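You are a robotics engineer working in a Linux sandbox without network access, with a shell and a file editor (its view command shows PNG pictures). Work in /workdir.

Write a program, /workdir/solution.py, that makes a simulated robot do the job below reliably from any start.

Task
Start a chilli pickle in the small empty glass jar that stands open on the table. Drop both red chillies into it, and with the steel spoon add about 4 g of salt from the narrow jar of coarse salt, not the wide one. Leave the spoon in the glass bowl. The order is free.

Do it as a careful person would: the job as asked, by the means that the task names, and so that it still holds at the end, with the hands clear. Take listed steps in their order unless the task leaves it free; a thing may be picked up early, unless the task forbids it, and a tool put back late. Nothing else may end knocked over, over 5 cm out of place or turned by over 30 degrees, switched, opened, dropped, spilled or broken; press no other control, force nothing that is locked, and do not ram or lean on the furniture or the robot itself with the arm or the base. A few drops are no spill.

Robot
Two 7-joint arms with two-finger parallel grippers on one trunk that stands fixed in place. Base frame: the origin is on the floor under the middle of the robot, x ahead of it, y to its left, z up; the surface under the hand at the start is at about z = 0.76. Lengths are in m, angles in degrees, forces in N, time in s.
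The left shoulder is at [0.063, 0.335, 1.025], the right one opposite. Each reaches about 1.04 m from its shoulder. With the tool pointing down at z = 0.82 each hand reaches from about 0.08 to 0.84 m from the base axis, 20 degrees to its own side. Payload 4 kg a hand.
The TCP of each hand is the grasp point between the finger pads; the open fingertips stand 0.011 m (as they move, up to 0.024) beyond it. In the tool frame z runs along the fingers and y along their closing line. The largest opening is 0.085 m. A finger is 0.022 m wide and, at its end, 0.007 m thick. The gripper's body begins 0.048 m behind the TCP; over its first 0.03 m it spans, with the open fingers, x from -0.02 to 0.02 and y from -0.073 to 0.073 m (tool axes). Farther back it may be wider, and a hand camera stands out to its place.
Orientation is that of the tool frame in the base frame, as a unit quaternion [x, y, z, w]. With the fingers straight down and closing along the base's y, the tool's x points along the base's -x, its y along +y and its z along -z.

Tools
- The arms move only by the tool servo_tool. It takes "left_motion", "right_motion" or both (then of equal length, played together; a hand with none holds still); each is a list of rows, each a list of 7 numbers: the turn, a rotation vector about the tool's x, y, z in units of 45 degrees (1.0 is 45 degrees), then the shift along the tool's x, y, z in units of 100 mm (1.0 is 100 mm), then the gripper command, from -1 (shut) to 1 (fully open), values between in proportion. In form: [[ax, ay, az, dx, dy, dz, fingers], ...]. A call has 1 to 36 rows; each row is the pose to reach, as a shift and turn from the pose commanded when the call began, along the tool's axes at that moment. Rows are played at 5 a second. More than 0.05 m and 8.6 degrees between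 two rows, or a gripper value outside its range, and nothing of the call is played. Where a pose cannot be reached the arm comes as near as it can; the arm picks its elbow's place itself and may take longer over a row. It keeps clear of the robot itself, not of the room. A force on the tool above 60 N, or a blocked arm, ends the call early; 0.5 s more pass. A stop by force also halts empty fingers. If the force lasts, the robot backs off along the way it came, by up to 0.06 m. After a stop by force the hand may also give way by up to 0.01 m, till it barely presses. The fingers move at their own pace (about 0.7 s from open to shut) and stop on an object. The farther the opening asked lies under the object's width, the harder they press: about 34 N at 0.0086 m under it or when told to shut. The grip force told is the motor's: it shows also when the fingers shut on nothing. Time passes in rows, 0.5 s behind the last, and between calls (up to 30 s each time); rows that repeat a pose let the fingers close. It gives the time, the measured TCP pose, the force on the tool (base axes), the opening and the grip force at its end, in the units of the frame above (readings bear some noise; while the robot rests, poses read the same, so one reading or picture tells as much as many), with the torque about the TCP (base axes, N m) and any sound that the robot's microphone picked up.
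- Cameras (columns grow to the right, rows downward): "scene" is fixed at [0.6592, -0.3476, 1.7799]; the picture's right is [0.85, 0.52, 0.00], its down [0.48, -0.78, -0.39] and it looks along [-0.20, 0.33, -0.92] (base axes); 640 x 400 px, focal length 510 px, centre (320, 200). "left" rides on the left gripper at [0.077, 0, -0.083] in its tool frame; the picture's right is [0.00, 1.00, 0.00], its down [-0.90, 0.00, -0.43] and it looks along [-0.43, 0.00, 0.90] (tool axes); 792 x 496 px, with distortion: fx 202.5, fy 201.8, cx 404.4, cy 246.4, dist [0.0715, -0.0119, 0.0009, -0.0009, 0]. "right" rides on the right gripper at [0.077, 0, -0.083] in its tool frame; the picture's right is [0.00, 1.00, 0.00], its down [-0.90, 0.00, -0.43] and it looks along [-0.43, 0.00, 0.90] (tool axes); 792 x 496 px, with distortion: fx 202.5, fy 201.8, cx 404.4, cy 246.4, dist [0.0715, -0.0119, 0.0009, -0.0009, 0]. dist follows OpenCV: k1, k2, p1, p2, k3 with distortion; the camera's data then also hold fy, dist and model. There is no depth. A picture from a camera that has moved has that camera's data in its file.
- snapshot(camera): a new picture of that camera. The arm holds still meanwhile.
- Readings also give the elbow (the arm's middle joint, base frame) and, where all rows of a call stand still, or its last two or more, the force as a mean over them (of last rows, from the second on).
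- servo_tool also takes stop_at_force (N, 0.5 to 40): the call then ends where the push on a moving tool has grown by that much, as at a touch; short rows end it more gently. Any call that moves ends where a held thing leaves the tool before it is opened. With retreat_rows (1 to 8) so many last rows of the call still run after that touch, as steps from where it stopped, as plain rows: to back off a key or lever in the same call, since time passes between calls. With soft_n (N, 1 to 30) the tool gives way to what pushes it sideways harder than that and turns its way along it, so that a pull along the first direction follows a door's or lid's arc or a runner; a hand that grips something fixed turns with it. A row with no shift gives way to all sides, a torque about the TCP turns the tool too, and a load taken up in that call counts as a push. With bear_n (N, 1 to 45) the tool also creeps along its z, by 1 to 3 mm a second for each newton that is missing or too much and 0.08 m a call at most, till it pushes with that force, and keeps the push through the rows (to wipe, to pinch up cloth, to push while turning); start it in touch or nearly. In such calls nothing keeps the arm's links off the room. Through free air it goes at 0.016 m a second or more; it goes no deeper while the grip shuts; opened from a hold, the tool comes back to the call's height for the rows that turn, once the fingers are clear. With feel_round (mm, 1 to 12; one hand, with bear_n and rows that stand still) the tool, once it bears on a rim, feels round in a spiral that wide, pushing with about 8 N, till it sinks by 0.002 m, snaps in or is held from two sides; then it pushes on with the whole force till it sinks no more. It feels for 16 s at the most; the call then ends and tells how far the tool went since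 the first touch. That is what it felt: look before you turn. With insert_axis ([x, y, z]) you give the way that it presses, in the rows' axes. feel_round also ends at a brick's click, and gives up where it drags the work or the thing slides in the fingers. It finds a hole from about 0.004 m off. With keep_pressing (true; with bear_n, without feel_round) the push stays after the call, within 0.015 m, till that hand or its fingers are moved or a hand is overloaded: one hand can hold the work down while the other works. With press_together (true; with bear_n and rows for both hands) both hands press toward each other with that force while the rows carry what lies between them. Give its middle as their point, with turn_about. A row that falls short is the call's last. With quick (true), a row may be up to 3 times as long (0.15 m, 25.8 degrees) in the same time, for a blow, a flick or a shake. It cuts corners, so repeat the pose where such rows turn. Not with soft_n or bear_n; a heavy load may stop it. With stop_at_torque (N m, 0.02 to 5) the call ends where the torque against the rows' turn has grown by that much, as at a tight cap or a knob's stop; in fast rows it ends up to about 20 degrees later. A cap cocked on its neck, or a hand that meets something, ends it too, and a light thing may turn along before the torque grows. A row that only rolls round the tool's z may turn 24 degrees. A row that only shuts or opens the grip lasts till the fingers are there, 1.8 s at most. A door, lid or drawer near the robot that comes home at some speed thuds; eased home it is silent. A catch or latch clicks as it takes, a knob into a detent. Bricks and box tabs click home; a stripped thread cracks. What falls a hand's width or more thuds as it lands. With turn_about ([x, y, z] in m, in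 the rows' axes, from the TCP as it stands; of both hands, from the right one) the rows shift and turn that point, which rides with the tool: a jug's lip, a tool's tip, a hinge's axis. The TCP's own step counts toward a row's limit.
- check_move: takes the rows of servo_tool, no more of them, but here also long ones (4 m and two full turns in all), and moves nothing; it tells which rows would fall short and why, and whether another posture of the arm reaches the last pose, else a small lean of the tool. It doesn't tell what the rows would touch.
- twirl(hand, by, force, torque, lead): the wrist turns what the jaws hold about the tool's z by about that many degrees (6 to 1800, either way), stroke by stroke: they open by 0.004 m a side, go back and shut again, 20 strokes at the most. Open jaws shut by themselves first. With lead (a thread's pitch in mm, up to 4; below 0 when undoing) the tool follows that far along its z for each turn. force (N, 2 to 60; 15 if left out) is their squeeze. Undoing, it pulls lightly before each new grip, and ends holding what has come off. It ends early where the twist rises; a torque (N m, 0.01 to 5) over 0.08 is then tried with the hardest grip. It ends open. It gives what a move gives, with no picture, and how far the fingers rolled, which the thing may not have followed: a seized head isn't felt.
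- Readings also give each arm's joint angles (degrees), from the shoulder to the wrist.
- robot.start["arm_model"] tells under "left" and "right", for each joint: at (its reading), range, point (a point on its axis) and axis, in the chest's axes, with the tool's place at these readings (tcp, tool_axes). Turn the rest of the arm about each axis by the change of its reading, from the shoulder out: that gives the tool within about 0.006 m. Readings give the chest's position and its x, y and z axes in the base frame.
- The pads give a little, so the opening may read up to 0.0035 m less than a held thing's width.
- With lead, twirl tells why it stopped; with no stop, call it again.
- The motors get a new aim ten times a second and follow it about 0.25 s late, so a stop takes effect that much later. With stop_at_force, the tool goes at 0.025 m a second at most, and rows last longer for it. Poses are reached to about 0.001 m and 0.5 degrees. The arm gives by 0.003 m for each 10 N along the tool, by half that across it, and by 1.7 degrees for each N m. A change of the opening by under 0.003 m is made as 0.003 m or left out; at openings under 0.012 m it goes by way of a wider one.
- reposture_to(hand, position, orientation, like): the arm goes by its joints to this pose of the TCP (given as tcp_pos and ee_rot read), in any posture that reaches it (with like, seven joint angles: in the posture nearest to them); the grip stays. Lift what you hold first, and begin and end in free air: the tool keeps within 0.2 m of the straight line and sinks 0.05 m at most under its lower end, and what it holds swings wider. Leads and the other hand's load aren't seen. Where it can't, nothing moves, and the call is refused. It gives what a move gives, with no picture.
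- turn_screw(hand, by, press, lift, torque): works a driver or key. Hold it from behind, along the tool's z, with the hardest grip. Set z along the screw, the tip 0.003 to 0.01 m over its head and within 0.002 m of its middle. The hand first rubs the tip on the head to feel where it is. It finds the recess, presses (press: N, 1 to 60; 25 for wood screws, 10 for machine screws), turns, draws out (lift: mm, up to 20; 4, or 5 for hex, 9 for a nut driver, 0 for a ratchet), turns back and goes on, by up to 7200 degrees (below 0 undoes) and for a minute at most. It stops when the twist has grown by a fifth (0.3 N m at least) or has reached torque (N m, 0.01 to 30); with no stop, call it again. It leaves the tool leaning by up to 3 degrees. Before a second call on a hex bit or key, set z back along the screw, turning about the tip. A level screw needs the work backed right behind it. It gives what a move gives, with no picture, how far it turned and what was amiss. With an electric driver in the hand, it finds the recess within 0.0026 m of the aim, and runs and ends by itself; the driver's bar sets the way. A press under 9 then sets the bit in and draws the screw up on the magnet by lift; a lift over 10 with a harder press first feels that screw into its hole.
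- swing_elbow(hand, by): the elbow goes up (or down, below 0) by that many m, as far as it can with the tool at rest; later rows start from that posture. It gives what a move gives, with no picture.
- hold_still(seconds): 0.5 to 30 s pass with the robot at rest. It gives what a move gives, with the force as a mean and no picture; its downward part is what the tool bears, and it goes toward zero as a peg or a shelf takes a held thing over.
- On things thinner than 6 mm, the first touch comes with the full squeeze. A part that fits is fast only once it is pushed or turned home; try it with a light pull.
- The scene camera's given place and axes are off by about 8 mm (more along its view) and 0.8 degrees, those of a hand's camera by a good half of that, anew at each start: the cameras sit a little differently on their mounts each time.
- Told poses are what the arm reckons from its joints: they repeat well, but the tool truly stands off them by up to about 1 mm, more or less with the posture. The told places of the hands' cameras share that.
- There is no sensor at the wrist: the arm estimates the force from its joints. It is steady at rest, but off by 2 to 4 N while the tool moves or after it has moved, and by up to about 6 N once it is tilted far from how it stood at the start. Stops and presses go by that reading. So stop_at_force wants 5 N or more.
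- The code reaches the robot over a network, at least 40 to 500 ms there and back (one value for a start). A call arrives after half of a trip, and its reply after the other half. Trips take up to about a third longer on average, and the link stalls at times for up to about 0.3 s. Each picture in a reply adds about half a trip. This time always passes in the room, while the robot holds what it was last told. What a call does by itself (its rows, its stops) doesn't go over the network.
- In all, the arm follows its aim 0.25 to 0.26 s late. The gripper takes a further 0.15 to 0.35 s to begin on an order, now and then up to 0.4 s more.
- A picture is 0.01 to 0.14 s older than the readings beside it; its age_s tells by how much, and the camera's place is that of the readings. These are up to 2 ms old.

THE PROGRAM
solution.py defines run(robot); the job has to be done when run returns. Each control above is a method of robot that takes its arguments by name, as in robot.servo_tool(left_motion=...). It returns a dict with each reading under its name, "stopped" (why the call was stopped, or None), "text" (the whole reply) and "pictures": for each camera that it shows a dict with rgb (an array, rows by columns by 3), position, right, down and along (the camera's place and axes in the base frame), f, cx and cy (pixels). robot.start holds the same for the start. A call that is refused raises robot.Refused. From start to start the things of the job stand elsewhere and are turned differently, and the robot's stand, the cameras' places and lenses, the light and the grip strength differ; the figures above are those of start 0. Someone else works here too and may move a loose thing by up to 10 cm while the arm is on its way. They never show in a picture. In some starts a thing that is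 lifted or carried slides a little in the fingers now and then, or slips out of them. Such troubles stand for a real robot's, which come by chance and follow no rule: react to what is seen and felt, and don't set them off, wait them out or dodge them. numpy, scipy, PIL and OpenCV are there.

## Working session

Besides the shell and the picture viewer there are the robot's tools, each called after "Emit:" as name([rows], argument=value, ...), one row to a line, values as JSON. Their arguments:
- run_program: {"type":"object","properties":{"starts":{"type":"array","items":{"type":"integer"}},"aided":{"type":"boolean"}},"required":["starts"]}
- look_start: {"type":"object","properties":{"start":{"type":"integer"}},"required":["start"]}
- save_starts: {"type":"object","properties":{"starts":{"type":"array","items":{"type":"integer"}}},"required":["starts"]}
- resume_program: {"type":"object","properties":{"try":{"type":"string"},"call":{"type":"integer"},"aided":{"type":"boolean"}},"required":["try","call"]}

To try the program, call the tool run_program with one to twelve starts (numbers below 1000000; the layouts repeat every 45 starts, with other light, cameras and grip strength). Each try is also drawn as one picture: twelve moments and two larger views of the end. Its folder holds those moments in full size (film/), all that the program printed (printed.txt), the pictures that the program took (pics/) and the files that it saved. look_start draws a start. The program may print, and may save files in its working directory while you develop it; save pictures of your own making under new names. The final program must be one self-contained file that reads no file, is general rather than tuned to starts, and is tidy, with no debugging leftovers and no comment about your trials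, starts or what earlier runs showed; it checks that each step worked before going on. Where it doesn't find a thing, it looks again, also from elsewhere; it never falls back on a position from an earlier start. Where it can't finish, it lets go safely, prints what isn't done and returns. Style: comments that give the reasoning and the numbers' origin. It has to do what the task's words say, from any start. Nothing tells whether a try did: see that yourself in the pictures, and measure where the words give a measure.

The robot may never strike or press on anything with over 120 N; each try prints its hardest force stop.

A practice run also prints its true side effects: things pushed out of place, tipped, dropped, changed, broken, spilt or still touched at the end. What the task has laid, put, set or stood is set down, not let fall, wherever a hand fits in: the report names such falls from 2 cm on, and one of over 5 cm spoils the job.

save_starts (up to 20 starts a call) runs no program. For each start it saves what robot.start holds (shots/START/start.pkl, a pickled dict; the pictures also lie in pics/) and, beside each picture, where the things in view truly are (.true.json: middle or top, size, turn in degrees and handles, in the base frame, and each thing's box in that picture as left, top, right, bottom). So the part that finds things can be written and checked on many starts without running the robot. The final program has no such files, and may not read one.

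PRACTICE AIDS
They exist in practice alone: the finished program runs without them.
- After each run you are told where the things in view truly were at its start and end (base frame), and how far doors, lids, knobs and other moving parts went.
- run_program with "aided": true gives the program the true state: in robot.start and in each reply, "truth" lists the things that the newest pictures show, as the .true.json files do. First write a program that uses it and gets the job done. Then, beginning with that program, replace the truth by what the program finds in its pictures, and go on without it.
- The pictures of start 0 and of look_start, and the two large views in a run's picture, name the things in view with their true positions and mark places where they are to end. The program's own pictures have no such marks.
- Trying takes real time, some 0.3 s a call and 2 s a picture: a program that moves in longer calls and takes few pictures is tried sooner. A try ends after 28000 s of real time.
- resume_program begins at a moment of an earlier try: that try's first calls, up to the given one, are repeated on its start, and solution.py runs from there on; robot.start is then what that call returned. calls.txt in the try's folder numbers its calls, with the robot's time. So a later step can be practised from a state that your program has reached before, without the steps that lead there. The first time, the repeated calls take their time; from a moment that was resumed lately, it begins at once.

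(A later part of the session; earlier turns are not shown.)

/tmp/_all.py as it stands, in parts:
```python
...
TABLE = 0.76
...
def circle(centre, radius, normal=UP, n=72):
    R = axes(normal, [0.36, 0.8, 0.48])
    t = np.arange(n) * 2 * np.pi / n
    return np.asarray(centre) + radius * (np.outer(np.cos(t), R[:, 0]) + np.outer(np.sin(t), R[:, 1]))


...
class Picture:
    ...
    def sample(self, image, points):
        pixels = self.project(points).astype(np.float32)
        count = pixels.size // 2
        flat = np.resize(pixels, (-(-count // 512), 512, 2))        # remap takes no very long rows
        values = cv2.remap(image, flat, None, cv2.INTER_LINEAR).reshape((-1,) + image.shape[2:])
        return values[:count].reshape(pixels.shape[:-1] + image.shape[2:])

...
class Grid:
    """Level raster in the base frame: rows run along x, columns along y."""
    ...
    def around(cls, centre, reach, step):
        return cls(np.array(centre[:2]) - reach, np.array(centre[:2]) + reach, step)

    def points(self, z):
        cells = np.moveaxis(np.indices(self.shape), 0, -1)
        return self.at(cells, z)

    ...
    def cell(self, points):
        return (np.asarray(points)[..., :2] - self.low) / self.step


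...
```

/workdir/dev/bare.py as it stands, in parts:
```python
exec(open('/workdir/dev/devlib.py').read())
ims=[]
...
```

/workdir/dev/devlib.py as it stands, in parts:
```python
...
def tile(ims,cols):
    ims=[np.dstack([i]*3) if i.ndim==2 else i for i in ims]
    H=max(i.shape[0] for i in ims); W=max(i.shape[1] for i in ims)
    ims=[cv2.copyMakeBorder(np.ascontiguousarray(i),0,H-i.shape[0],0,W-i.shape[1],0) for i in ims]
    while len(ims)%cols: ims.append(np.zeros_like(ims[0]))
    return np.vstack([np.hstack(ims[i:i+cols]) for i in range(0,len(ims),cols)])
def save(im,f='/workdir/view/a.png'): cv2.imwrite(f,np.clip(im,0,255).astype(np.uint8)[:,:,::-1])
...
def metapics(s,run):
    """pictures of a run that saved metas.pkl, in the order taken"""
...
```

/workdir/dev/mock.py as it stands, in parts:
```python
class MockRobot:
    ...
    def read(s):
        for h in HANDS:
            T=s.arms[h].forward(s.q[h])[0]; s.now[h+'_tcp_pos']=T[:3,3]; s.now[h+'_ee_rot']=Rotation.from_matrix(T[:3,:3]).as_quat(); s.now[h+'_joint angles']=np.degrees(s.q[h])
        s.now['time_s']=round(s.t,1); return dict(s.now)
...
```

```bash
cd /workdir && cat src/48_salt.py src/60_job.py
```

```text
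JAR_FLOOR = 0.768           # height of the grains on the floor of the standing jar


def disc(diameter):
    return cv2.getStructuringElement(cv2.MORPH_ELLIPSE, (diameter, diameter))


def salt_in_jar(picture, bare, rim):
    """Grams on the jar's floor, from two pictures from above, one of them taken while it was bare. So
    little salt lies in one layer, and is what has grown brighter in green and blue, where the cloth is dark."""
    grid = Grid.around(rim, 0.05, 0.00025)
    points = grid.points(TABLE)
    scale = (picture.eye[2] - JAR_FLOOR) / (picture.eye[2] - TABLE)
    floor = np.linalg.norm((picture.eye + scale * (points - picture.eye) - rim)[..., :2], axis=-1) < 0.0368
    now, then = (blur(p.sample(np.float32(p.rgb[..., 1:].mean(2)), points), 0.8) + 8 for p in (picture, bare))

    def misfit(shift):
        change = np.log(now / slid(then, *shift).clip(1))[floor]
        return np.mean(np.minimum(np.abs(change - np.median(change)), 0.1))

    then = slid(then, *min(itertools.product(range(-5, 6), repeat=2), key=misfit)).clip(1)
    # The cloth between the grains tells how the light has changed.
    change = np.log(now / then)
    light = np.median(change[floor])
    for _ in range(2):
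        cloth = np.float32(floor & (cv2.dilate(np.uint8(np.abs(change - light) > 0.1), disc(5)) == 0))
        light = blur(change * cloth, 24) / (blur(cloth, 24) + 1e-9)
    then, brighter = then * np.exp(light), floor & (change - light > 0.1)
    # However blurred, a grain ends halfway between its own white and the cloth; its shaded facets
    # lie further out, at 0.3 of the way.
    white = cv2.dilate(now * brighter, disc(13))
    salt = cv2.morphologyEx(np.uint8(brighter & (now - then > 0.3 * (white - then))), cv2.MORPH_CLOSE, disc(3))
    parts, count = ndimage.label(cv2.morphologyEx(salt, cv2.MORPH_OPEN, disc(5)))
    if not count:
        return 0.0
    peaks = ndimage.maximum(now, parts, np.arange(1, count + 1))
    grains = np.isin(parts, 1 + np.flatnonzero(peaks > 0.75 * np.percentile(now[parts > 0], 95)))
    if DEBUG: picture.mask, picture.points = np.uint8(grains), points
    # A small grain of 0.08 g covers 10.5 square mm, a big one of 0.33 g 43.
    return float(0.0076 * grains.sum() * (1000 * grid.step * scale) ** 2)


def litter_round_jar(pictures, rim):
    """What lies on the cloth under and round the jar, from close pictures: the places of stray grains, and
    those of everything bigger. A grain is a dot that is paler than all of the ring 3.5 mm round it, which the
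    cloth's threads and stitches hardly are. Glints on the glass differ between the pictures and drop out."""
    grid = Grid.around(rim, 0.17, 0.0005)
    points = grid.points(TABLE + 0.001)
    layers = []
    for p in pictures:
        seen = cv2.erode(np.uint8(p.shows(points)), disc(17)) > 0
        for radius, z in ((0.034, rim[2]), (0.038, rim[2] - 0.02)):         # the rim and the shoulder hide the cloth
            through = p.eye + (points - p.eye) * (p.eye[2] - z) / (p.eye[2] - TABLE)
            seen &= np.abs(np.linalg.norm((through - rim)[..., :2], axis=-1) - radius) > 0.005
        colour = blur(p.sample(p.rgb.astype(np.float32), points), 1)
        pale = np.log(colour[..., 1:].mean(2) + 20)
        dot = pale - np.max([slid(pale, x, y) for x, y, _ in circle((0, 0, 0), 7, n=24)], 0)
        light = colour[..., 0] / np.median(colour[..., 0][seen])
        layers.append(np.ma.array([cv2.dilate(dot, disc(5)), p.sample(redness(p), points), light], mask=[~seen] * 3))
    dot, red, light = np.float32(np.ma.median(np.ma.stack(layers), 0).filled(0))
    # The cloth has red within 25 mm everywhere; a board or a saucer has none. Herbs are green, twigs dark.
    red = blur(red, 2)
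    things = (cv2.morphologyEx(red, cv2.MORPH_CLOSE, disc(101)) < 0.3) | (red < -0.3) | (red > 1.5) | (light < 0.4)
    things &= np.linalg.norm((points - rim)[..., :2], axis=-1) > 0.045
    parts, count = ndimage.label(dot > 0.24)
    cells = np.reshape(ndimage.center_of_mass(parts > 0, parts, range(1, count + 1)), (-1, 2))
    if DEBUG: pictures[0].maps = grid, dot, red, light, things
    return grid.at(cells, rim[2]), grid.at(np.argwhere(things[::4, ::4]) * 4, rim[2])


def salt_on_spoon(picture, spoon, heaped):
    """Grams in the spoon's bowl, from close by, good to about a fifth. Bare steel is smooth but for
    one long highlight; only among grains do edges run two ways at once."""
    cell = 0.2
    middle = carry(spoon, (-0.005, 0, 0.148))
    facing = axes(middle - picture.eye, spoon[:3, 2])
    points = middle + (np.moveaxis(np.indices((260, 220)), 0, -1) - [130, 110]) @ facing[:, :2].T * cell / 1000
    outline = np.zeros(picture.rgb.shape[:2], np.uint8)
    cv2.fillPoly(outline, [np.int32(np.rint(picture.project(carry(spoon, spoon_outline(0.12, 1, 0.001)[0]))))], 1)
    bowl = picture.sample(outline, points)
    inner = np.float32(cv2.erode(bowl, disc(13)))
    a, b = np.gradient(blur(np.log(picture.sample(picture.rgb.astype(np.float32).mean(2), points) + 70), 1.8))
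    size = np.hypot(a, b)
    noise = np.percentile(np.abs(a - blur(a, 6))[40:110, 60:160], 60)       # the bowl's rear half is mostly bare
    a, b = (np.clip((size - 3 * noise - 0.001) / 0.006, 0, 1) * g / (size + 1e-9) * inner for g in (a, b))
    aa, bb, ab = (blur(g, 4.5) / (blur(inner, 4.5) + 1e-3) for g in (a * a, b * b, a * b))
    corners = (aa + bb) / 2 - np.hypot((aa - bb) / 2, ab)
    salt = ndimage.binary_fill_holes(cv2.morphologyEx(np.uint8(corners > 0.06) * bowl, cv2.MORPH_CLOSE, disc(15)))
    salt = cv2.erode(np.uint8(salt) | 1 - bowl, disc(7)) & bowl
    area = salt.sum() * cell ** 2
    if DEBUG: picture.mask, picture.points, picture.area = salt, points, area
    # The heap grows higher as it grows wider: 430 square mm weigh 5.2 g as scooped, 3.6 g once tipped level.
    return float(0.0041 * area + (1.87e-5 if heaped else 1.0e-5) * area ** 2)


# ---------------------------------------------------------------- handling and looking

# Where the hands look from: position, azimuth and dip of the tool. The camera looks 25 degrees lower.
VIEWS = (("left", (0.48, 0.27, 1.04), -8, 56), ("right", (0.46, -0.22, 1.04), 15, 56),
         ("right", (0.68, -0.17, 1.02), 20, 42), ("left", (0.78, 0.25, 1.02), -12, 42))
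MORE_VIEWS = (("left", (0.72, 0.45, 1.04), 20, 42), ("right", (0.70, -0.45, 1.04), -15, 42),
              ("right", (0.55, -0.10, 1.06), 35, 65), ("left", (0.55, 0.10, 1.06), -35, 65))
NEAR_VIEWS = (("right", (0.42, -0.28, 1.05), 0, 70), ("left", (0.42, 0.08, 1.05), -20, 70))
REST = {"left": pose((0.52, 0.33, 1.05), axes(heading(0, 50), UP)),
        "right": pose((0.57, -0.28, 1.05), axes(heading(58, 15), UP))}


class Slipped(Exception):
    """A thing has left the fingers, or was never between them."""


def back(T, distance):
    return shifted(T, -distance * T[:3, 2])


class Worker(Hands):
    """Knows where the vessels stand and what the hands hold, and keeps checking both."""

    def __init__(self, robot):
        super().__init__(robot)
        self.pictures = [self.picture(h, robot.start) for h in HANDS]
        self.places = {}                        # middle of each vessel's rim
        self.trails = {}                        # places that a jar has been seen at since salt was poured or set down in it
        self.held = {h: None for h in HANDS}
        self.in_hand = {}                       # pose of the held thing in the tool frame
        self.bulk = {}                          # balls round it, in its own frame
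        self.width = {}                         # opening that the fingers read on it
        self.on_spoon = 0.0                     # grams of salt

    def go(self, hand, *poses, **options):
        arrived = self.move(hand, *poses, **options)
        self.feel(hand, arrived)
        if not arrived:
            raise GiveUp("the %s hand was stopped (%s)" % (hand, self.stop))

    def go_best(self, hand, options, opening=None, make_room=True, **more):
        """Where there is no way, the other hand may be what bars it."""
        try:
            index = self.reach(hand, options, None if self.held[hand] else opening, **more)
        except GiveUp as reason:
            DEBUG('   BARRED', hand, reason, self.stop)
            self.feel(hand, False)
            if not make_room or gap(self.aim[OTHER[hand]], REST[OTHER[hand]])[0] < 0.01:
                raise
            self.rest(OTHER[hand], make_room=False)
            return self.go_best(hand, options, opening, False, **more)
        self.feel(hand, True)
        return index

    def feel(self, hand, arrived):
        """Fingers that have lost their thing shut further."""
        if self.held[hand] and not arrived:
            self.now = self.robot.hold_still(seconds=1.0)
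        for h in HANDS:
            if self.held[h] and (self.opening(h) < 0.35 * self.width[h] or h == hand and "left the tool" in (self.stop or "")):
                name = self.held[h]
                self.release(h, self.width[h] + 0.02)
                raise Slipped("the %s slipped out of the %s hand" % (name, h))

    def grasp(self, hand, name, widths, in_hand, balls):
        """Shuts the fingers; balls (x, y, z, radius) give the thing's bulk in its own frame."""
        before, width = self.opening(hand), self.fingers(hand, 0.0)
        DEBUG('   grasp', hand, name, width, self.now[hand + '_finger_force'], self.now[hand + '_contact_force'], self.now['time_s'])
        if not widths[0] <= width <= widths[1]:
            self.fingers(hand, before)
            self.go(hand, back(self.aim[hand], 0.06), step=0.02)
            raise Slipped("the %s hand did not get hold of the %s" % (hand, name))
        self.held[hand], self.width[hand], self.bulk[hand] = name, width, balls
        self.hold(hand, in_hand)

    def hold(self, hand, in_hand):
        self.in_hand[hand] = in_hand
        self.load[hand] = [(*carry(in_hand, ball[:3]), ball[3]) for ball in self.bulk[hand]]

    def release(self, hand, opening):
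        self.held[hand], self.load[hand] = None, []
        self.fingers(hand, opening)

    def holding(self, hand, thing):
        """The tool pose that has the held thing at this pose."""
        return thing @ inverse(self.in_hand[hand])

    def rise(self, hand):
        """Straight up, till the hand is over the jars; at full stretch it has to draw in, too."""
        here = self.aim[hand]
        if here[2, 3] < 0.95:
            inward = unit((self.arms[hand].shoulder - here[:3, 3]) * [1, 1, 0])
            ends = [shifted(here, (0.96 - here[2, 3]) * UP + more * inward) for more in (0, 0.03, 0.08)]
            short = self.arms[hand].follow(np.tile(self.joints(hand), (3, 1)), [line(here, end) for end in ends])[1].max(1)
            self.go(hand, ends[int(np.argmin(np.maximum(short, 0.002)))], step=0.025)

    def rest(self, hand, make_room=True):
        """Aside and high up. A hand that would spill salt on the way stays where it is."""
        if self.held[hand] != "salt jar" and not (self.held[hand] == "spoon" and self.on_spoon):
            self.rise(hand)
            self.go_best(hand, [(0, [REST[hand] @ BY_THE_FACES if self.held[hand] == "spoon" else REST[hand]])], 0.085, make_room)

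    def insist(self, step):
        """A step starts from what it sees and holds, so after a mishap it is simply begun again:
        up to eight times after a slip, twice after anything else."""
        patience = 8
        while True:
            try:
                return step()
            except (Slipped, GiveUp, self.robot.Refused) as mishap:
                DEBUG('MISHAP', mishap, self.now['time_s'], self.stop, [self.tool(h)[:3, 3].round(3) for h in HANDS])
                patience -= 1 if isinstance(mishap, Slipped) else 3
                if patience < 0:
                    raise GiveUp(mishap)
                print("Trying again: %s." % mishap)

    def look_from(self, views):
        """Pictures from those of the views that a free hand can get to."""
        pictures = []
        for hand, position, azimuth, dip in views:
            options = [(100 * more, [pose(position + more * UP, axes(heading(azimuth, dip), UP))]) for more in (0, 0.05)]
            if not self.held[hand] and self.rank(hand, options, 0.085, HANDS):
                self.go_best(hand, options, opening=0.085)
                pictures.append(self.picture(hand))
        return pictures

    def note(self, name, place):
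        self.places[name] = place
        self.trails.get(name, []).append(place)
        self.room.glass[name] = (place[0], place[1], RIMS[name][2], RIMS[name][1] + 0.001)
        self.room.clear(place, RIMS[name][2] + 0.03)

    def place(self, name):
        if name not in self.places:
            raise GiveUp("the %s was not found" % name)
        return self.places[name]

    def survey(self):
        """Looks over the table, sets the cameras right and finds the three vessels."""
        for views in (VIEWS, MORE_VIEWS):
            self.pictures += self.look_from(views)
            calibrate(self.pictures[-8:], self.mounts)
            self.room.survey(self.pictures)
            for name in ("salt jar", "glass bowl", "empty jar"):
                others = [place for other, place in self.places.items() if other != name]
                place, score = find_vessel(self.pictures, name, *WORKTOP, others)
                DEBUG(name, place.round(4), round(score, 2))
                if score > 0.27:
                    self.note(name, place)
            if len(self.places) == 3:
                return

    def view(self, hand):
        """A picture in which what the hand holds is known to hide the room."""
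        picture = self.picture(hand)
        picture.cover = [(*carry(picture.tool, ball[:3]), ball[3]) for ball in self.load[hand]]
        return picture

    def still_there(self, name, hand, blind=False):
        """Checks a vessel's place and makes it more exact. One that is off may be on the move, so two
        looks have to agree, less closely if it keeps moving. A faint rim only counts where it is
        expected, and the flatter the view, the fainter it may be; blind says that this view is known
        to show none. Returns the last picture, or None if the vessel is gone."""
        for tolerance in (0.004, 0.006, 0.01, 0.015):
            picture, last = self.view(hand), self.places[name]
            place, score = find_vessel([picture], name, last, 0.012)
            DEBUG('   check', name, place.round(4), (place - last).round(4), round(score, 2), 'dip', round(dip_of(last - picture.eye)), TRUTH(name))
            if score < 0.45:        # the foot of a jar's neck, 15 mm from its rim, scores up to that much
                further, better = find_vessel([picture], name, last, 0.045)
                DEBUG('   wider', further.round(4), round(better, 2))
                if better > max(0.36, score + 0.1):
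                    place, score = further, better
            if score < 0.3:
                needed = np.interp(dip_of(last - picture.eye), (25, 45), (0.16, 0.22))
                return picture if blind or find_vessel([picture], name, last, 0.003)[1] > needed else None
            self.note(name, place)
            if np.linalg.norm(place - last) < tolerance:
                return picture
        return None

    def find_again(self, name, hand):
        """A vessel is not where it was: it may have been moved by up to 0.1 m. The hand goes to the spots
        that show that patch best, and does not turn, so that it spills nothing. One picture can mistake
        a ring at another height for the rim; two from 9 cm apart cannot. They must agree to 4 mm, or to
        24 mm where both show the rim plainly, for a jar that is still moving."""
        self.rise(hand)
        last, picture = self.places[name], self.view(hand)
        others = [place for other, place in self.places.items() if other != name and other in self.room.glass]
        offsets = np.arange(-0.36, 0.37, 0.04)
        spots = np.array([[last[0] + x, last[1] + y, z] for x in offsets for y in offsets for z in (0.98, 1.04, 1.10)])
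        patch = np.vstack([circle(last, radius, n=12) for radius in (0.04, 0.09, 0.13)]) - (spots - picture.tool[:3, 3])[:, None]
        merit = np.mean(picture.shows(patch) * np.minimum(1, 0.0015 / picture.grain(patch)) ** 2, 1)
        merit -= 0.4 * np.linalg.norm(spots - picture.tool[:3, 3], axis=1)
        grid = Grid.around(last, 0.28, 0.002)
        before = np.zeros(grid.shape)
        away = np.linalg.norm(grid.points(last[2]) - last, axis=-1)
        for reach in (0, 0.13, 0.13, 0.21, 0.21):
            order = np.argsort(-merit)[:120]
            ways = [line(self.aim[hand], pose(spot, self.aim[hand][:3, :3]), 0.025) for spot in spots[order]]
            postures = self.arms[hand].follow(np.tile(self.joints(hand), (len(ways), 1)), ways)
            best = int(np.argmin(self.costs(hand, *postures, self.opening(hand), (name,)) / 100 - merit[order]))
            if self.can(hand, ways[best][-1:], (name,)):
                self.go(hand, ways[best][-1], step=0.025)
            merit[np.linalg.norm(spots - spots[order[best]], axis=1) < 0.09] = -1
            picture = self.view(hand)
            scores = vessel_scores([picture], name, grid, others)
            close, loose = (np.minimum(scores, ndimage.maximum_filter(before, cells)) for cells in (5, 25))
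            cell, score = peak(np.maximum(close, loose - 0.2) * (away < reach))
            DEBUG('   again', name, grid.at(cell, 0).round(4), round(score, 2), TRUTH(name))
            if score > 0.24:
                return self.note(name, find_vessel([picture], name, grid.at(cell, 0), 0.008)[0])
            before = np.maximum(before, scores)
        raise GiveUp("the %s is not to be seen" % name)

    def come_to(self, hand, name, options_for, closer=0, **more):
        """Goes to the first pose of the best option for that vessel, and on by so many more, and makes
        sure at both that the vessel has not been moved meanwhile. Returns the option's index and the
        last picture."""
        blind = False
        for _ in range(4):
            index = self.go_best(hand, options_for(self.place(name)), **more)
            picture = self.still_there(name, hand, blind)
            if picture and closer:
                self.go(hand, *options_for(self.places[name])[index][1][1:closer + 1], step=0.02, swing=5)
                picture = self.still_there(name, hand, blind)
            if picture:
                return index, picture
            missed = self.places[name]
            self.find_again(name, hand)
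            blind = np.linalg.norm(self.places[name] - missed) < 0.005
        raise GiveUp("the %s does not stay in its place" % name)

    def look_at(self, hand, name, aside=0, dip=50):
        """A picture of that vessel from about 0.2 m, seen so far aside of the way that the arm reaches."""
        def options(place):
            toward = azimuth_of(place - self.arms[hand].shoulder) + aside
            return [(abs(more) / 20 + far * 10 + steeper / 5, [pose(place - far * z, axes(z, UP))])
                    for more in (0, -20, 20) for steeper in (0, 20) for far in (0.2, 0.26)
                    for z in [heading(toward + more, dip + steeper)]]

        return self.come_to(hand, name, options, opening=0.085)[1]
```

```bash
cd /workdir && cat src/80_chillies.py src/90_run.py
```

```text
# ---------------------------------------------------------------- the chillies

POD_BALLS = [(x, 0, 0, 0.008) for x in (-0.05, -0.035, -0.02, 0.02, 0.035, 0.05)]     # the stalk may be at either end
FINGERTIP = 0.024           # beyond the TCP, with the fingers nearly shut


def pinch(pod, side, pitch, lean):
    """The fingertips either side of a lying pod, their lowest corner 0.5 mm over the table. The tool
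    stands upright with its x along the pod, or is pitched along it and leant across it to reach further."""
    R = axes(-UP, side * pod[:3, 0]) @ turn([0, 1, 0], pitch) @ turn([1, 0, 0], lean)
    height = TABLE + 0.0005 - FINGERTIP * R[2, 2] + 0.011 * abs(R[2, 0]) + 0.012 * abs(R[2, 1])
    across = -0.008 * min(1, pitch / 20)
    along = (pod[2, 3] - height - across * R[2, 0]) / R[2, 2]
    return pose(pod[:3, 3] - R @ [across, 0, along], R)


def pinch_keys(grip):
    """From 0.11 m back the whole pod shows beyond the fingers."""
    return [back(grip, 0.11), back(grip, 0.022), grip, shifted(back(grip, 0.06), 0.07 * UP)]


class Job(Salter):
    def __init__(self, robot):
        super().__init__(robot)
        self.pods = []              # last known poses of the red chillies on the table
        self.pods_in = 0
        self.red = 0.0              # area of red that has shown in the jar

    def look_around(self):
        self.survey()
        self.pods = find_chillies(self.pictures, Grid.around(*WORKTOP, 0.002))[:2]
        if "glass bowl" in self.places:
            self.see_spoon(self.pictures)

    def chillies_outside(self, pictures, grid):
        """A pod that is in the jar shows through the glass, so the jar is blanked out."""
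        x, y, _ = self.place("empty jar")
        for picture in pictures:
            picture.cover = picture.cover + [(x, y, z, 0.046) for z in (0.78, 0.81, 0.84)]
        return find_chillies(pictures, grid)

    def search_chillies(self):
        for hand in HANDS:
            self.rise(hand)
        pictures = []
        for views in (NEAR_VIEWS, VIEWS, MORE_VIEWS):
            pictures += self.look_from(views)
            self.pods = self.chillies_outside(pictures, Grid.around(*WORKTOP, 0.002))[:2 - self.pods_in]
            if self.pods:
                return
        raise GiveUp("no further red chilli is to be seen")

    def drop_options(self, hand, rim, in_hand):
        """The hand lies nearly level, so that the pod hangs into the mouth. Its lower end, up to 58 mm from
        the fingers, leans back toward the hand and stays 9 mm inside the glass; the fingers keep 7 mm over it.
        Right over the jar the hand hides it, so it comes by a place beside it."""
        pitch = abs(dip_of(UP * in_hand[2, 0] + heading(0) * abs(in_hand[0, 0])))
        toward, side = azimuth_of(rim - self.arms[hand].shoulder), 1 if hand == "left" else -1
        found = []
        for more, dip in itertools.product(range(-75, 76, 15), (-5, 5, 15, 25, 33)):
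            if 5 <= dip + pitch <= 46:
                ahead = max(0, 0.058 * np.sin(np.radians(dip + pitch)) - 0.022)
                height = max(0.006, 0.019 + in_hand[0, 3] - (0.0315 + ahead) * np.tan(np.radians(dip)))
                R = axes(heading(toward + more, dip), UP)
                drop = pose(rim + ahead * heading(toward + more) + height * UP - R @ in_hand[:3, 3], R)
                over = shifted(drop, 0.062 * UP)
                beside = shifted(over, 0.012 * UP - 0.05 * heading(toward + more) + side * 0.065 * heading(toward + more + 90))
                found.append((abs(more) / 30 + abs(dip + pitch - 25) / 5, [beside, over, drop, shifted(back(drop, 0.04), 0.08 * UP)]))
        return found

    def drop_cost(self, hand, in_hand):
        drops = self.rank(hand, self.drop_options(hand, self.place("empty jar"), in_hand), 0.01, HANDS + ("empty jar",))
        return drops[0][0] if drops else 1000

    def plan_pinch(self, pod):
        """The best hand for that pod and its ways of pinching it as (penalty, way), or None."""
        self.room.open_up(pod[:3, 3], 0.14)
        plans = []
        for hand in (h for h in HANDS if not self.held[h]):
            ways = list(itertools.product((1, -1), (0, 15, 28, 40), (0, -15, 15)))
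            options = [(way[1] / 2 + abs(way[2]), pinch_keys(pinch(pod, *way))) for way in ways]
            ranked = self.rank(hand, options, 0.036, HANDS)
            if ranked:
                best, far = ways[ranked[0][1]], np.linalg.norm(pod[:3, 3] - self.arms[hand].shoulder)
                plans.append((ranked[0][0] + 20 * far + self.drop_cost(hand, inverse(pinch(pod, *best)) @ pod), hand,
                              [(penalty, way) for (penalty, _), way in zip(options, ways) if way[1] <= best[1]]))
        DEBUG('   pinch plans', [(round(p[0], 1), p[1]) for p in plans])
        return min(plans, key=lambda plan: plan[0])[1:] if plans else None

    def pick_chilli(self, hand, ways):
        """Takes the first of the known pods. Where that turns out to lie elsewhere, it only notes where."""
        pod = self.pods.pop(0)
        self.rise(hand)
        self.rest(OTHER[hand])
        index = self.go_best(hand, [(penalty, pinch_keys(pinch(pod, *way))) for penalty, way in ways], opening=0.036)
        TAG('pod')
        seen = self.chillies_outside([self.view(hand)], Grid.around(pod[:3, 3], 0.17, 0.001))
        seen = [p for p in seen if all(gap(p, known)[0] > 0.025 for known in self.pods)]
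        DEBUG('   pod', pod[:3, 3].round(4), [p[:3, 3].round(4) for p in seen], ways[index], TRUTH('chilli'))
        if not seen:
            return
        seen = min(seen, key=lambda p: gap(p, pod)[0])
        if seen[:3, 0] @ pod[:3, 0] < 0:
            seen = seen @ pose(rotation=turn(UP, 180))
        if gap(seen, pod)[0] > 0.02 or gap(seen, pod)[1] > 20:
            return self.pods.insert(0, seen)
        _, near, grip, up = pinch_keys(pinch(seen, *ways[index][1]))
        self.go(hand, near, step=0.025)
        self.move(hand, grip, step=0.005, stop_at_force=12)
        try:
            self.grasp(hand, "chilli", (0.003, 0.015), inverse(grip) @ seen, POD_BALLS)
            self.go(hand, up, step=0.02)
        except Slipped:
            self.pods.insert(0, seen)       # it lies about where it was; the next look tells where
            raise

    def drop_chilli(self, hand):
        def options(rim):
            return self.drop_options(hand, rim, self.in_hand[hand])

        self.rise(hand)
        index, _ = self.come_to(hand, "empty jar", options, closer=2, skip=("empty jar",))
        *_, drop, away = options(self.places["empty jar"])[index][1]
        self.go(hand, drop)
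        self.release(hand, 0.028)
        self.go(hand, away, step=0.02)
        self.fingers(hand, 0.085)
        self.pods_in += self.chilli_went_in(hand)

    def chilli_went_in(self, hand):
        """More red shows in the jar (a pod adds 200 square mm or more), and no pod lies beside it.
        One pod can hide the other, so the hand looks from up to three places."""
        start = self.aim[hand]
        for aside in (0, 0.05, -0.05):
            spot = start @ pose((0, aside, 0))
            if aside and self.can(hand, [spot]):
                self.go(hand, spot)
            TAG('dropped')
            picture = self.still_there("empty jar", hand)
            if not picture:
                self.find_again("empty jar", hand)
                picture = self.view(hand)
            red = red_in_jar(picture, self.places["empty jar"])
            beside = [pod for pod in self.chillies_outside([picture], Grid.around(self.places["empty jar"], 0.17, 0.001))
                      if all(gap(pod, known)[0] > 0.025 for known in self.pods)]
            DEBUG('   dropped', len(beside), round(red * 1e6), TRUTH('chilli'))
            self.pods += beside[:1]
            if beside or red > self.red + 0.00012:
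                break
        self.red = max(self.red, red)
        return not beside and self.red > 0.00012

    def lay_down(self, hand):
        """On free cloth in the middle: a pod, so that the other hand can take it, and anything else
        that could not be put where it belongs."""
        name = self.held[hand]
        self.rise(hand)
        points = self.room.grid.points(TABLE)
        free = self.room.cloth.copy()
        for x, y, radius, _ in [*self.room.glass.values(), *[(*pod[:2, 3], 0.05, 0) for pod in self.pods]]:
            free &= np.hypot(points[..., 0] - x, points[..., 1] - y) > radius
        room = np.minimum(ndimage.distance_transform_edt(free) * self.room.grid.step, 0.1)
        spot = self.room.grid.at(peak(room - 0.1 * np.hypot(points[..., 0] - 0.5, points[..., 1]))[0], TABLE)
        rests = [spoon_at(spot + 0.08 * heading(azimuth) + 0.006 * UP, azimuth, 17) if name == "spoon" else
                 pose(spot + (POD_RADIUS + 0.001 if name == "chilli" else JAR_HEIGHT) * UP, axes(UP, heading(azimuth)))
                 for azimuth in range(0, 360, 20)]
        options = [(0, [shifted(grip, 0.13 * UP), shifted(grip, 0.02 * UP), grip, shifted(back(grip, 0.07), 0.05 * UP)])
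                   for rest in rests for grip in [self.holding(hand, rest)]]
        index = self.go_best(hand, options, steady=name == "salt jar")
        _, near, down, away = options[index][1]
        self.go(hand, near, step=0.025)
        self.move(hand, down, step=0.005, stop_at_force=10)
        self.release(hand, min(self.width[hand] + 0.022, 0.085))
        if name == "chilli":
            self.pods.insert(0, rests[index])
        self.go(hand, away, step=0.025)

    def add_chillies(self):
        out_of_reach = 0
        for _ in range(20):
            hand = next((h for h in HANDS if self.held[h] == "chilli"), None)
            if self.pods_in == 2:
                return
            if hand and self.drop_cost(hand, self.in_hand[hand]) < 1000:
                self.drop_chilli(hand)
            elif hand:
                self.lay_down(hand)
            elif not self.pods:
                self.search_chillies()
            elif plan := self.plan_pinch(self.pods[0]):
                self.pick_chilli(*plan)
            elif (out_of_reach := out_of_reach + 1) < len(self.pods) + 1:
                self.pods.append(self.pods.pop(0))
            else:
                raise GiveUp("%d out of reach" % len(self.pods))
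        raise GiveUp("only %d got into the jar" % self.pods_in)

    # -- keeping the jars in their places

    def rim_options(self, hand, name, rim):
        """The fingers astride the jar's wall, their lowest corner 14 mm under the rim, and as much of
        them under it before that point of the wall as behind it."""
        toward, found = azimuth_of(rim - self.arms[hand].shoulder), []
        for more, dip, side in itertools.product(range(-60, 61, 20), (45, 33), (1, -1)):
            R = axes(heading(toward + more, dip), UP)
            corner = (rim + side * RIMS[name][0] * heading(toward + more + 90) - 0.014 * UP
                      + 0.014 / np.tan(np.radians(2 * dip)) * heading(toward + more))
            grip = pose(corner - R @ [-0.011, 0, FINGERTIP], R)
            found.append((abs(more) / 30 + (45 - dip) / 4, [shifted(back(grip, 0.03), 0.07 * UP), shifted(grip, 0.025 * UP), grip]))
        return found

    def nearest_hand(self, name):
        free = [hand for hand in HANDS if not self.held[hand]]
        if not free:
            raise GiveUp("no hand is free")
        hand = min(free, key=lambda h: np.linalg.norm(self.arms[h].shoulder - self.place(name)))
        self.make_way(OTHER[hand], self.places[name])
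        self.rise(hand)
        return hand

    def shift_jar(self, hand, name, spot, further=None):
        """Takes a jar by its rim, sets it down on that spot and, if asked, slides it on along the cloth.
        It leaves alone one that is no longer where it was seen."""
        def options(rim):
            ends = [(end - rim) * [1, 1, 0] for end in (spot, further) if end is not None]
            return [(penalty, keys + [shifted(keys[-1], end) for end in ends]) for penalty, keys in self.rim_options(hand, name, rim)]

        planned = self.places[name]
        index, _ = self.come_to(hand, name, options, opening=0.056, skip=(name,))
        rim = self.places[name]
        if name not in self.trails and np.linalg.norm(rim - planned) > 0.01:
            return
        _, over, grip, down, *on = options(rim)[index][1]
        self.go(hand, over, step=0.025)
        if not self.move(hand, grip, step=0.005, stop_at_force=8):
            raise GiveUp("the fingers came down on the rim of the %s" % name)
        self.grasp(hand, name, (0.0012, 0.012), inverse(grip) @ pose(rim), [])
        try:
            self.go(hand, shifted(grip, 0.008 * UP), shifted(down, 0.008 * UP), step=0.012)
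        finally:
            self.move(hand, shifted(self.aim[hand], (grip[2, 3] - self.aim[hand][2, 3]) * UP), step=0.0025, stop_at_force=8)
            DEBUG('   set', self.stop, self.now[hand + '_contact_force'], self.tool(hand)[:3, 3] - grip[:3, 3])
            if self.held[hand] and on:
                TAG('clean'); DEBUG('   truth', (self.picture(OTHER[hand]), self.picture(hand), TRUTH(name))[2])
                self.move(hand, on[0], step=0.005)
                DEBUG('   slid', self.stop, self.now[hand + '_contact_force'], self.now[hand + '_ft_torque'], self.tool(hand)[:3, 3] - grip[:3, 3])
            self.release(hand, 0.056)
            self.note(name, carry(self.tool(hand), self.in_hand[hand][:3, 3]))
        self.go(hand, shifted(back(self.aim[hand], 0.03), 0.09 * UP), step=0.025)

    def look_down_on_jar(self, hand):
        """Four pictures from 0.26 m over the cloth, so that each spot is clear of the rim in some. The open
        fingers pass 20 mm over the glass; the flatter the hand has to lie, the further back it stays."""
        camera = (inverse(self.pictures[0].tool) @ self.pictures[0].place())[:3, 3]

        def options(rim):
            toward, found = azimuth_of(rim - self.arms[hand].shoulder), []
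            for more, (dip, short) in itertools.product(range(-45, 46, 15), ((55, 0), (45, 0.01), (35, 0.04), (25, 0.08))):
                R = axes(heading(toward + more, dip), UP)
                eyes = [[*rim[:2], rim[2] + 0.145] + axes(UP, heading(toward + more)) @ [ahead - short, aside, 0]
                        for ahead, aside in ((-0.06, 0), (-0.01, 0.05), (-0.01, -0.05), (0, 0))]
                found.append((abs(more) / 30 + 100 * short, [pose(eye - R @ camera, R) for eye in eyes]))
            return found

        index, picture = self.come_to(hand, "empty jar", options, opening=0.085)
        pictures = [picture]
        for view in options(self.places["empty jar"])[index][1][1:]:
            self.go(hand, view)
            TAG('down')
            pictures.append(self.picture(hand))
        return pictures

    def clear_footing(self):
        """A jar that stands on a stray grain rides on it from the first jolt on, and creeps far over the cloth.
        So it is lifted onto the nearest clean spot and slid back from there, which sweeps the grains aside."""
        for _ in range(3):
            hand = self.nearest_hand("empty jar")
            pictures = self.look_down_on_jar(hand)
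            rim = self.places["empty jar"]
            grains, things = litter_round_jar(pictures, rim)
            DEBUG('   grains', ((grains - rim)[:, :2] * 1000).round().tolist(), TRUTH('empty jar'))
            if not np.any(np.linalg.norm(grains - rim, axis=1) < 0.039):
                return
            spots = Grid.around(rim, 0.11, 0.002).points(rim[2]).reshape(-1, 3)
            walls = [circle((x, y, rim[2]), radius + 0.015) for name, (x, y, radius, _) in self.room.glass.items() if name != "empty jar"]
            things = cKDTree(np.vstack([things, *walls, rim + UP]))
            room = np.min([things.query(rim + share * (spots - rim))[0] for share in (0.6, 0.8, 1)], 0)
            clean = cKDTree(grains).query(spots)[0]
            cost = np.linalg.norm(spots - rim, axis=1) + 5 * np.maximum(0, 0.046 - clean) + 5 * np.maximum(0, 0.055 - room)
            cost[(clean < 0.042) | (room < 0.045)] = np.inf
            DEBUG('   spot', (spots[np.argmin(cost)] - rim).round(3), cost.min().round(3), clean[np.argmin(cost)].round(3), room[np.argmin(cost)].round(3))
            if cost.min() == np.inf:
                return
            self.shift_jar(hand, "empty jar", spots[np.argmin(cost)], rim)

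    def bring_back(self, name):
        """A jar that has crept shows many small steps, whereas one that someone has set elsewhere made one,
        and is left there. A jar that has crept for over 20 mm is set where it stood."""
        trail, hand = self.trails[name], self.nearest_hand(name)
        self.look_at(hand, name)
        steps = np.linalg.norm(np.diff(trail, axis=0)[:, :2], axis=1)
        DEBUG('   trail', name, (steps * 1000).round(), np.linalg.norm(trail[-1] - trail[0]).round(4), TRUTH(name))
        if np.sum(steps > 0.003) < 2 or np.linalg.norm(trail[-1] - trail[0]) < 0.02:
            return
        self.shift_jar(hand, name, trail[0])
        if not self.still_there(name, hand) or np.linalg.norm(self.places[name] - trail[0]) > 0.03:
            raise GiveUp("the %s does not stay where it is set" % name)

    def mind_the_jars(self):
        for name in ("salt jar", "empty jar"):
            if name in self.trails and name in self.room.glass:
                self.bring_back(name)

    def let_go(self):
        """Whatever has gone wrong, nothing stays in the hands and they end clear of the things."""
        self.part_hands()
        if self.held["left"] and self.station:
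            self.move_jar(UPRIGHT)
            self.station = None
        for hand in HANDS:
            if self.held[hand]:
                self.lay_down(hand)
            self.rise(hand)


def run(robot):
    """The salt goes in first, while the jar's floor is bare and the grains on it can be counted."""
    job = Job(robot)
    steps = (("look over the table", job.look_around), ("stand the pickle jar on clean cloth", job.clear_footing),
             ("add the salt", job.add_salt), ("put the salt jar back", job.return_salt_jar), ("leave the spoon in the glass bowl", job.return_spoon),
             ("drop both red chillies in", job.add_chillies), ("leave the jars where they stood", job.mind_the_jars),
             ("clear the hands", job.let_go))
    for text, step in steps:
        try:
            job.insist(step)
        except GiveUp as reason:
            print("Not done: %s (%s)." % (text, reason))
        DEBUG('STEP', text, job.now['time_s'])
    print("In the jar: about %.1f g of salt and %d red chillies." % (job.salt, job.pods_in))
```

```bash
cd /workdir && cat > /tmp/sv5.py <<'EOF'
exec(open('/workdir/dev/devlib.py').read())
a=sys.argv[1]; r,s=a.split(':'); s=int(s); ks=[int(k) for k in sys.argv[2].split(',')]
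P=metapics(s,r)
def tr(p): return next((np.array(t['centre']) for t in p.m['truth'] or [] if t['name']=='empty jar'),None)
c=(tr(P[ks[0]])+tr(P[ks[-1]]))/2
g=Grid.around(c,0.11,0.0005); pts=g.points(TABLE)
ims=[]
for k in ks:
    p=P[k]
    im=p.sample(p.rgb,pts).astype(np.float32); im=np.clip(im*220/np.percentile(im,98),0,255).astype(np.uint8).copy()
    if tr(p) is not None: cv2.circle(im,tuple(int(v) for v in g.cell(tr(p))[::-1]),80,(0,255,255),1)
    cv2.putText(im,'%s k%d %s t%.1f'%(a,p.k,p.tag,p.m['time']),(5,20),0,0.5,(255,255,0),1); ims.append(im)
save(tile(ims,4))
EOF
python3 /tmp/sv5.py 023:47 9,11,12,13,14,15,17,19
```

```text
(no output)
```

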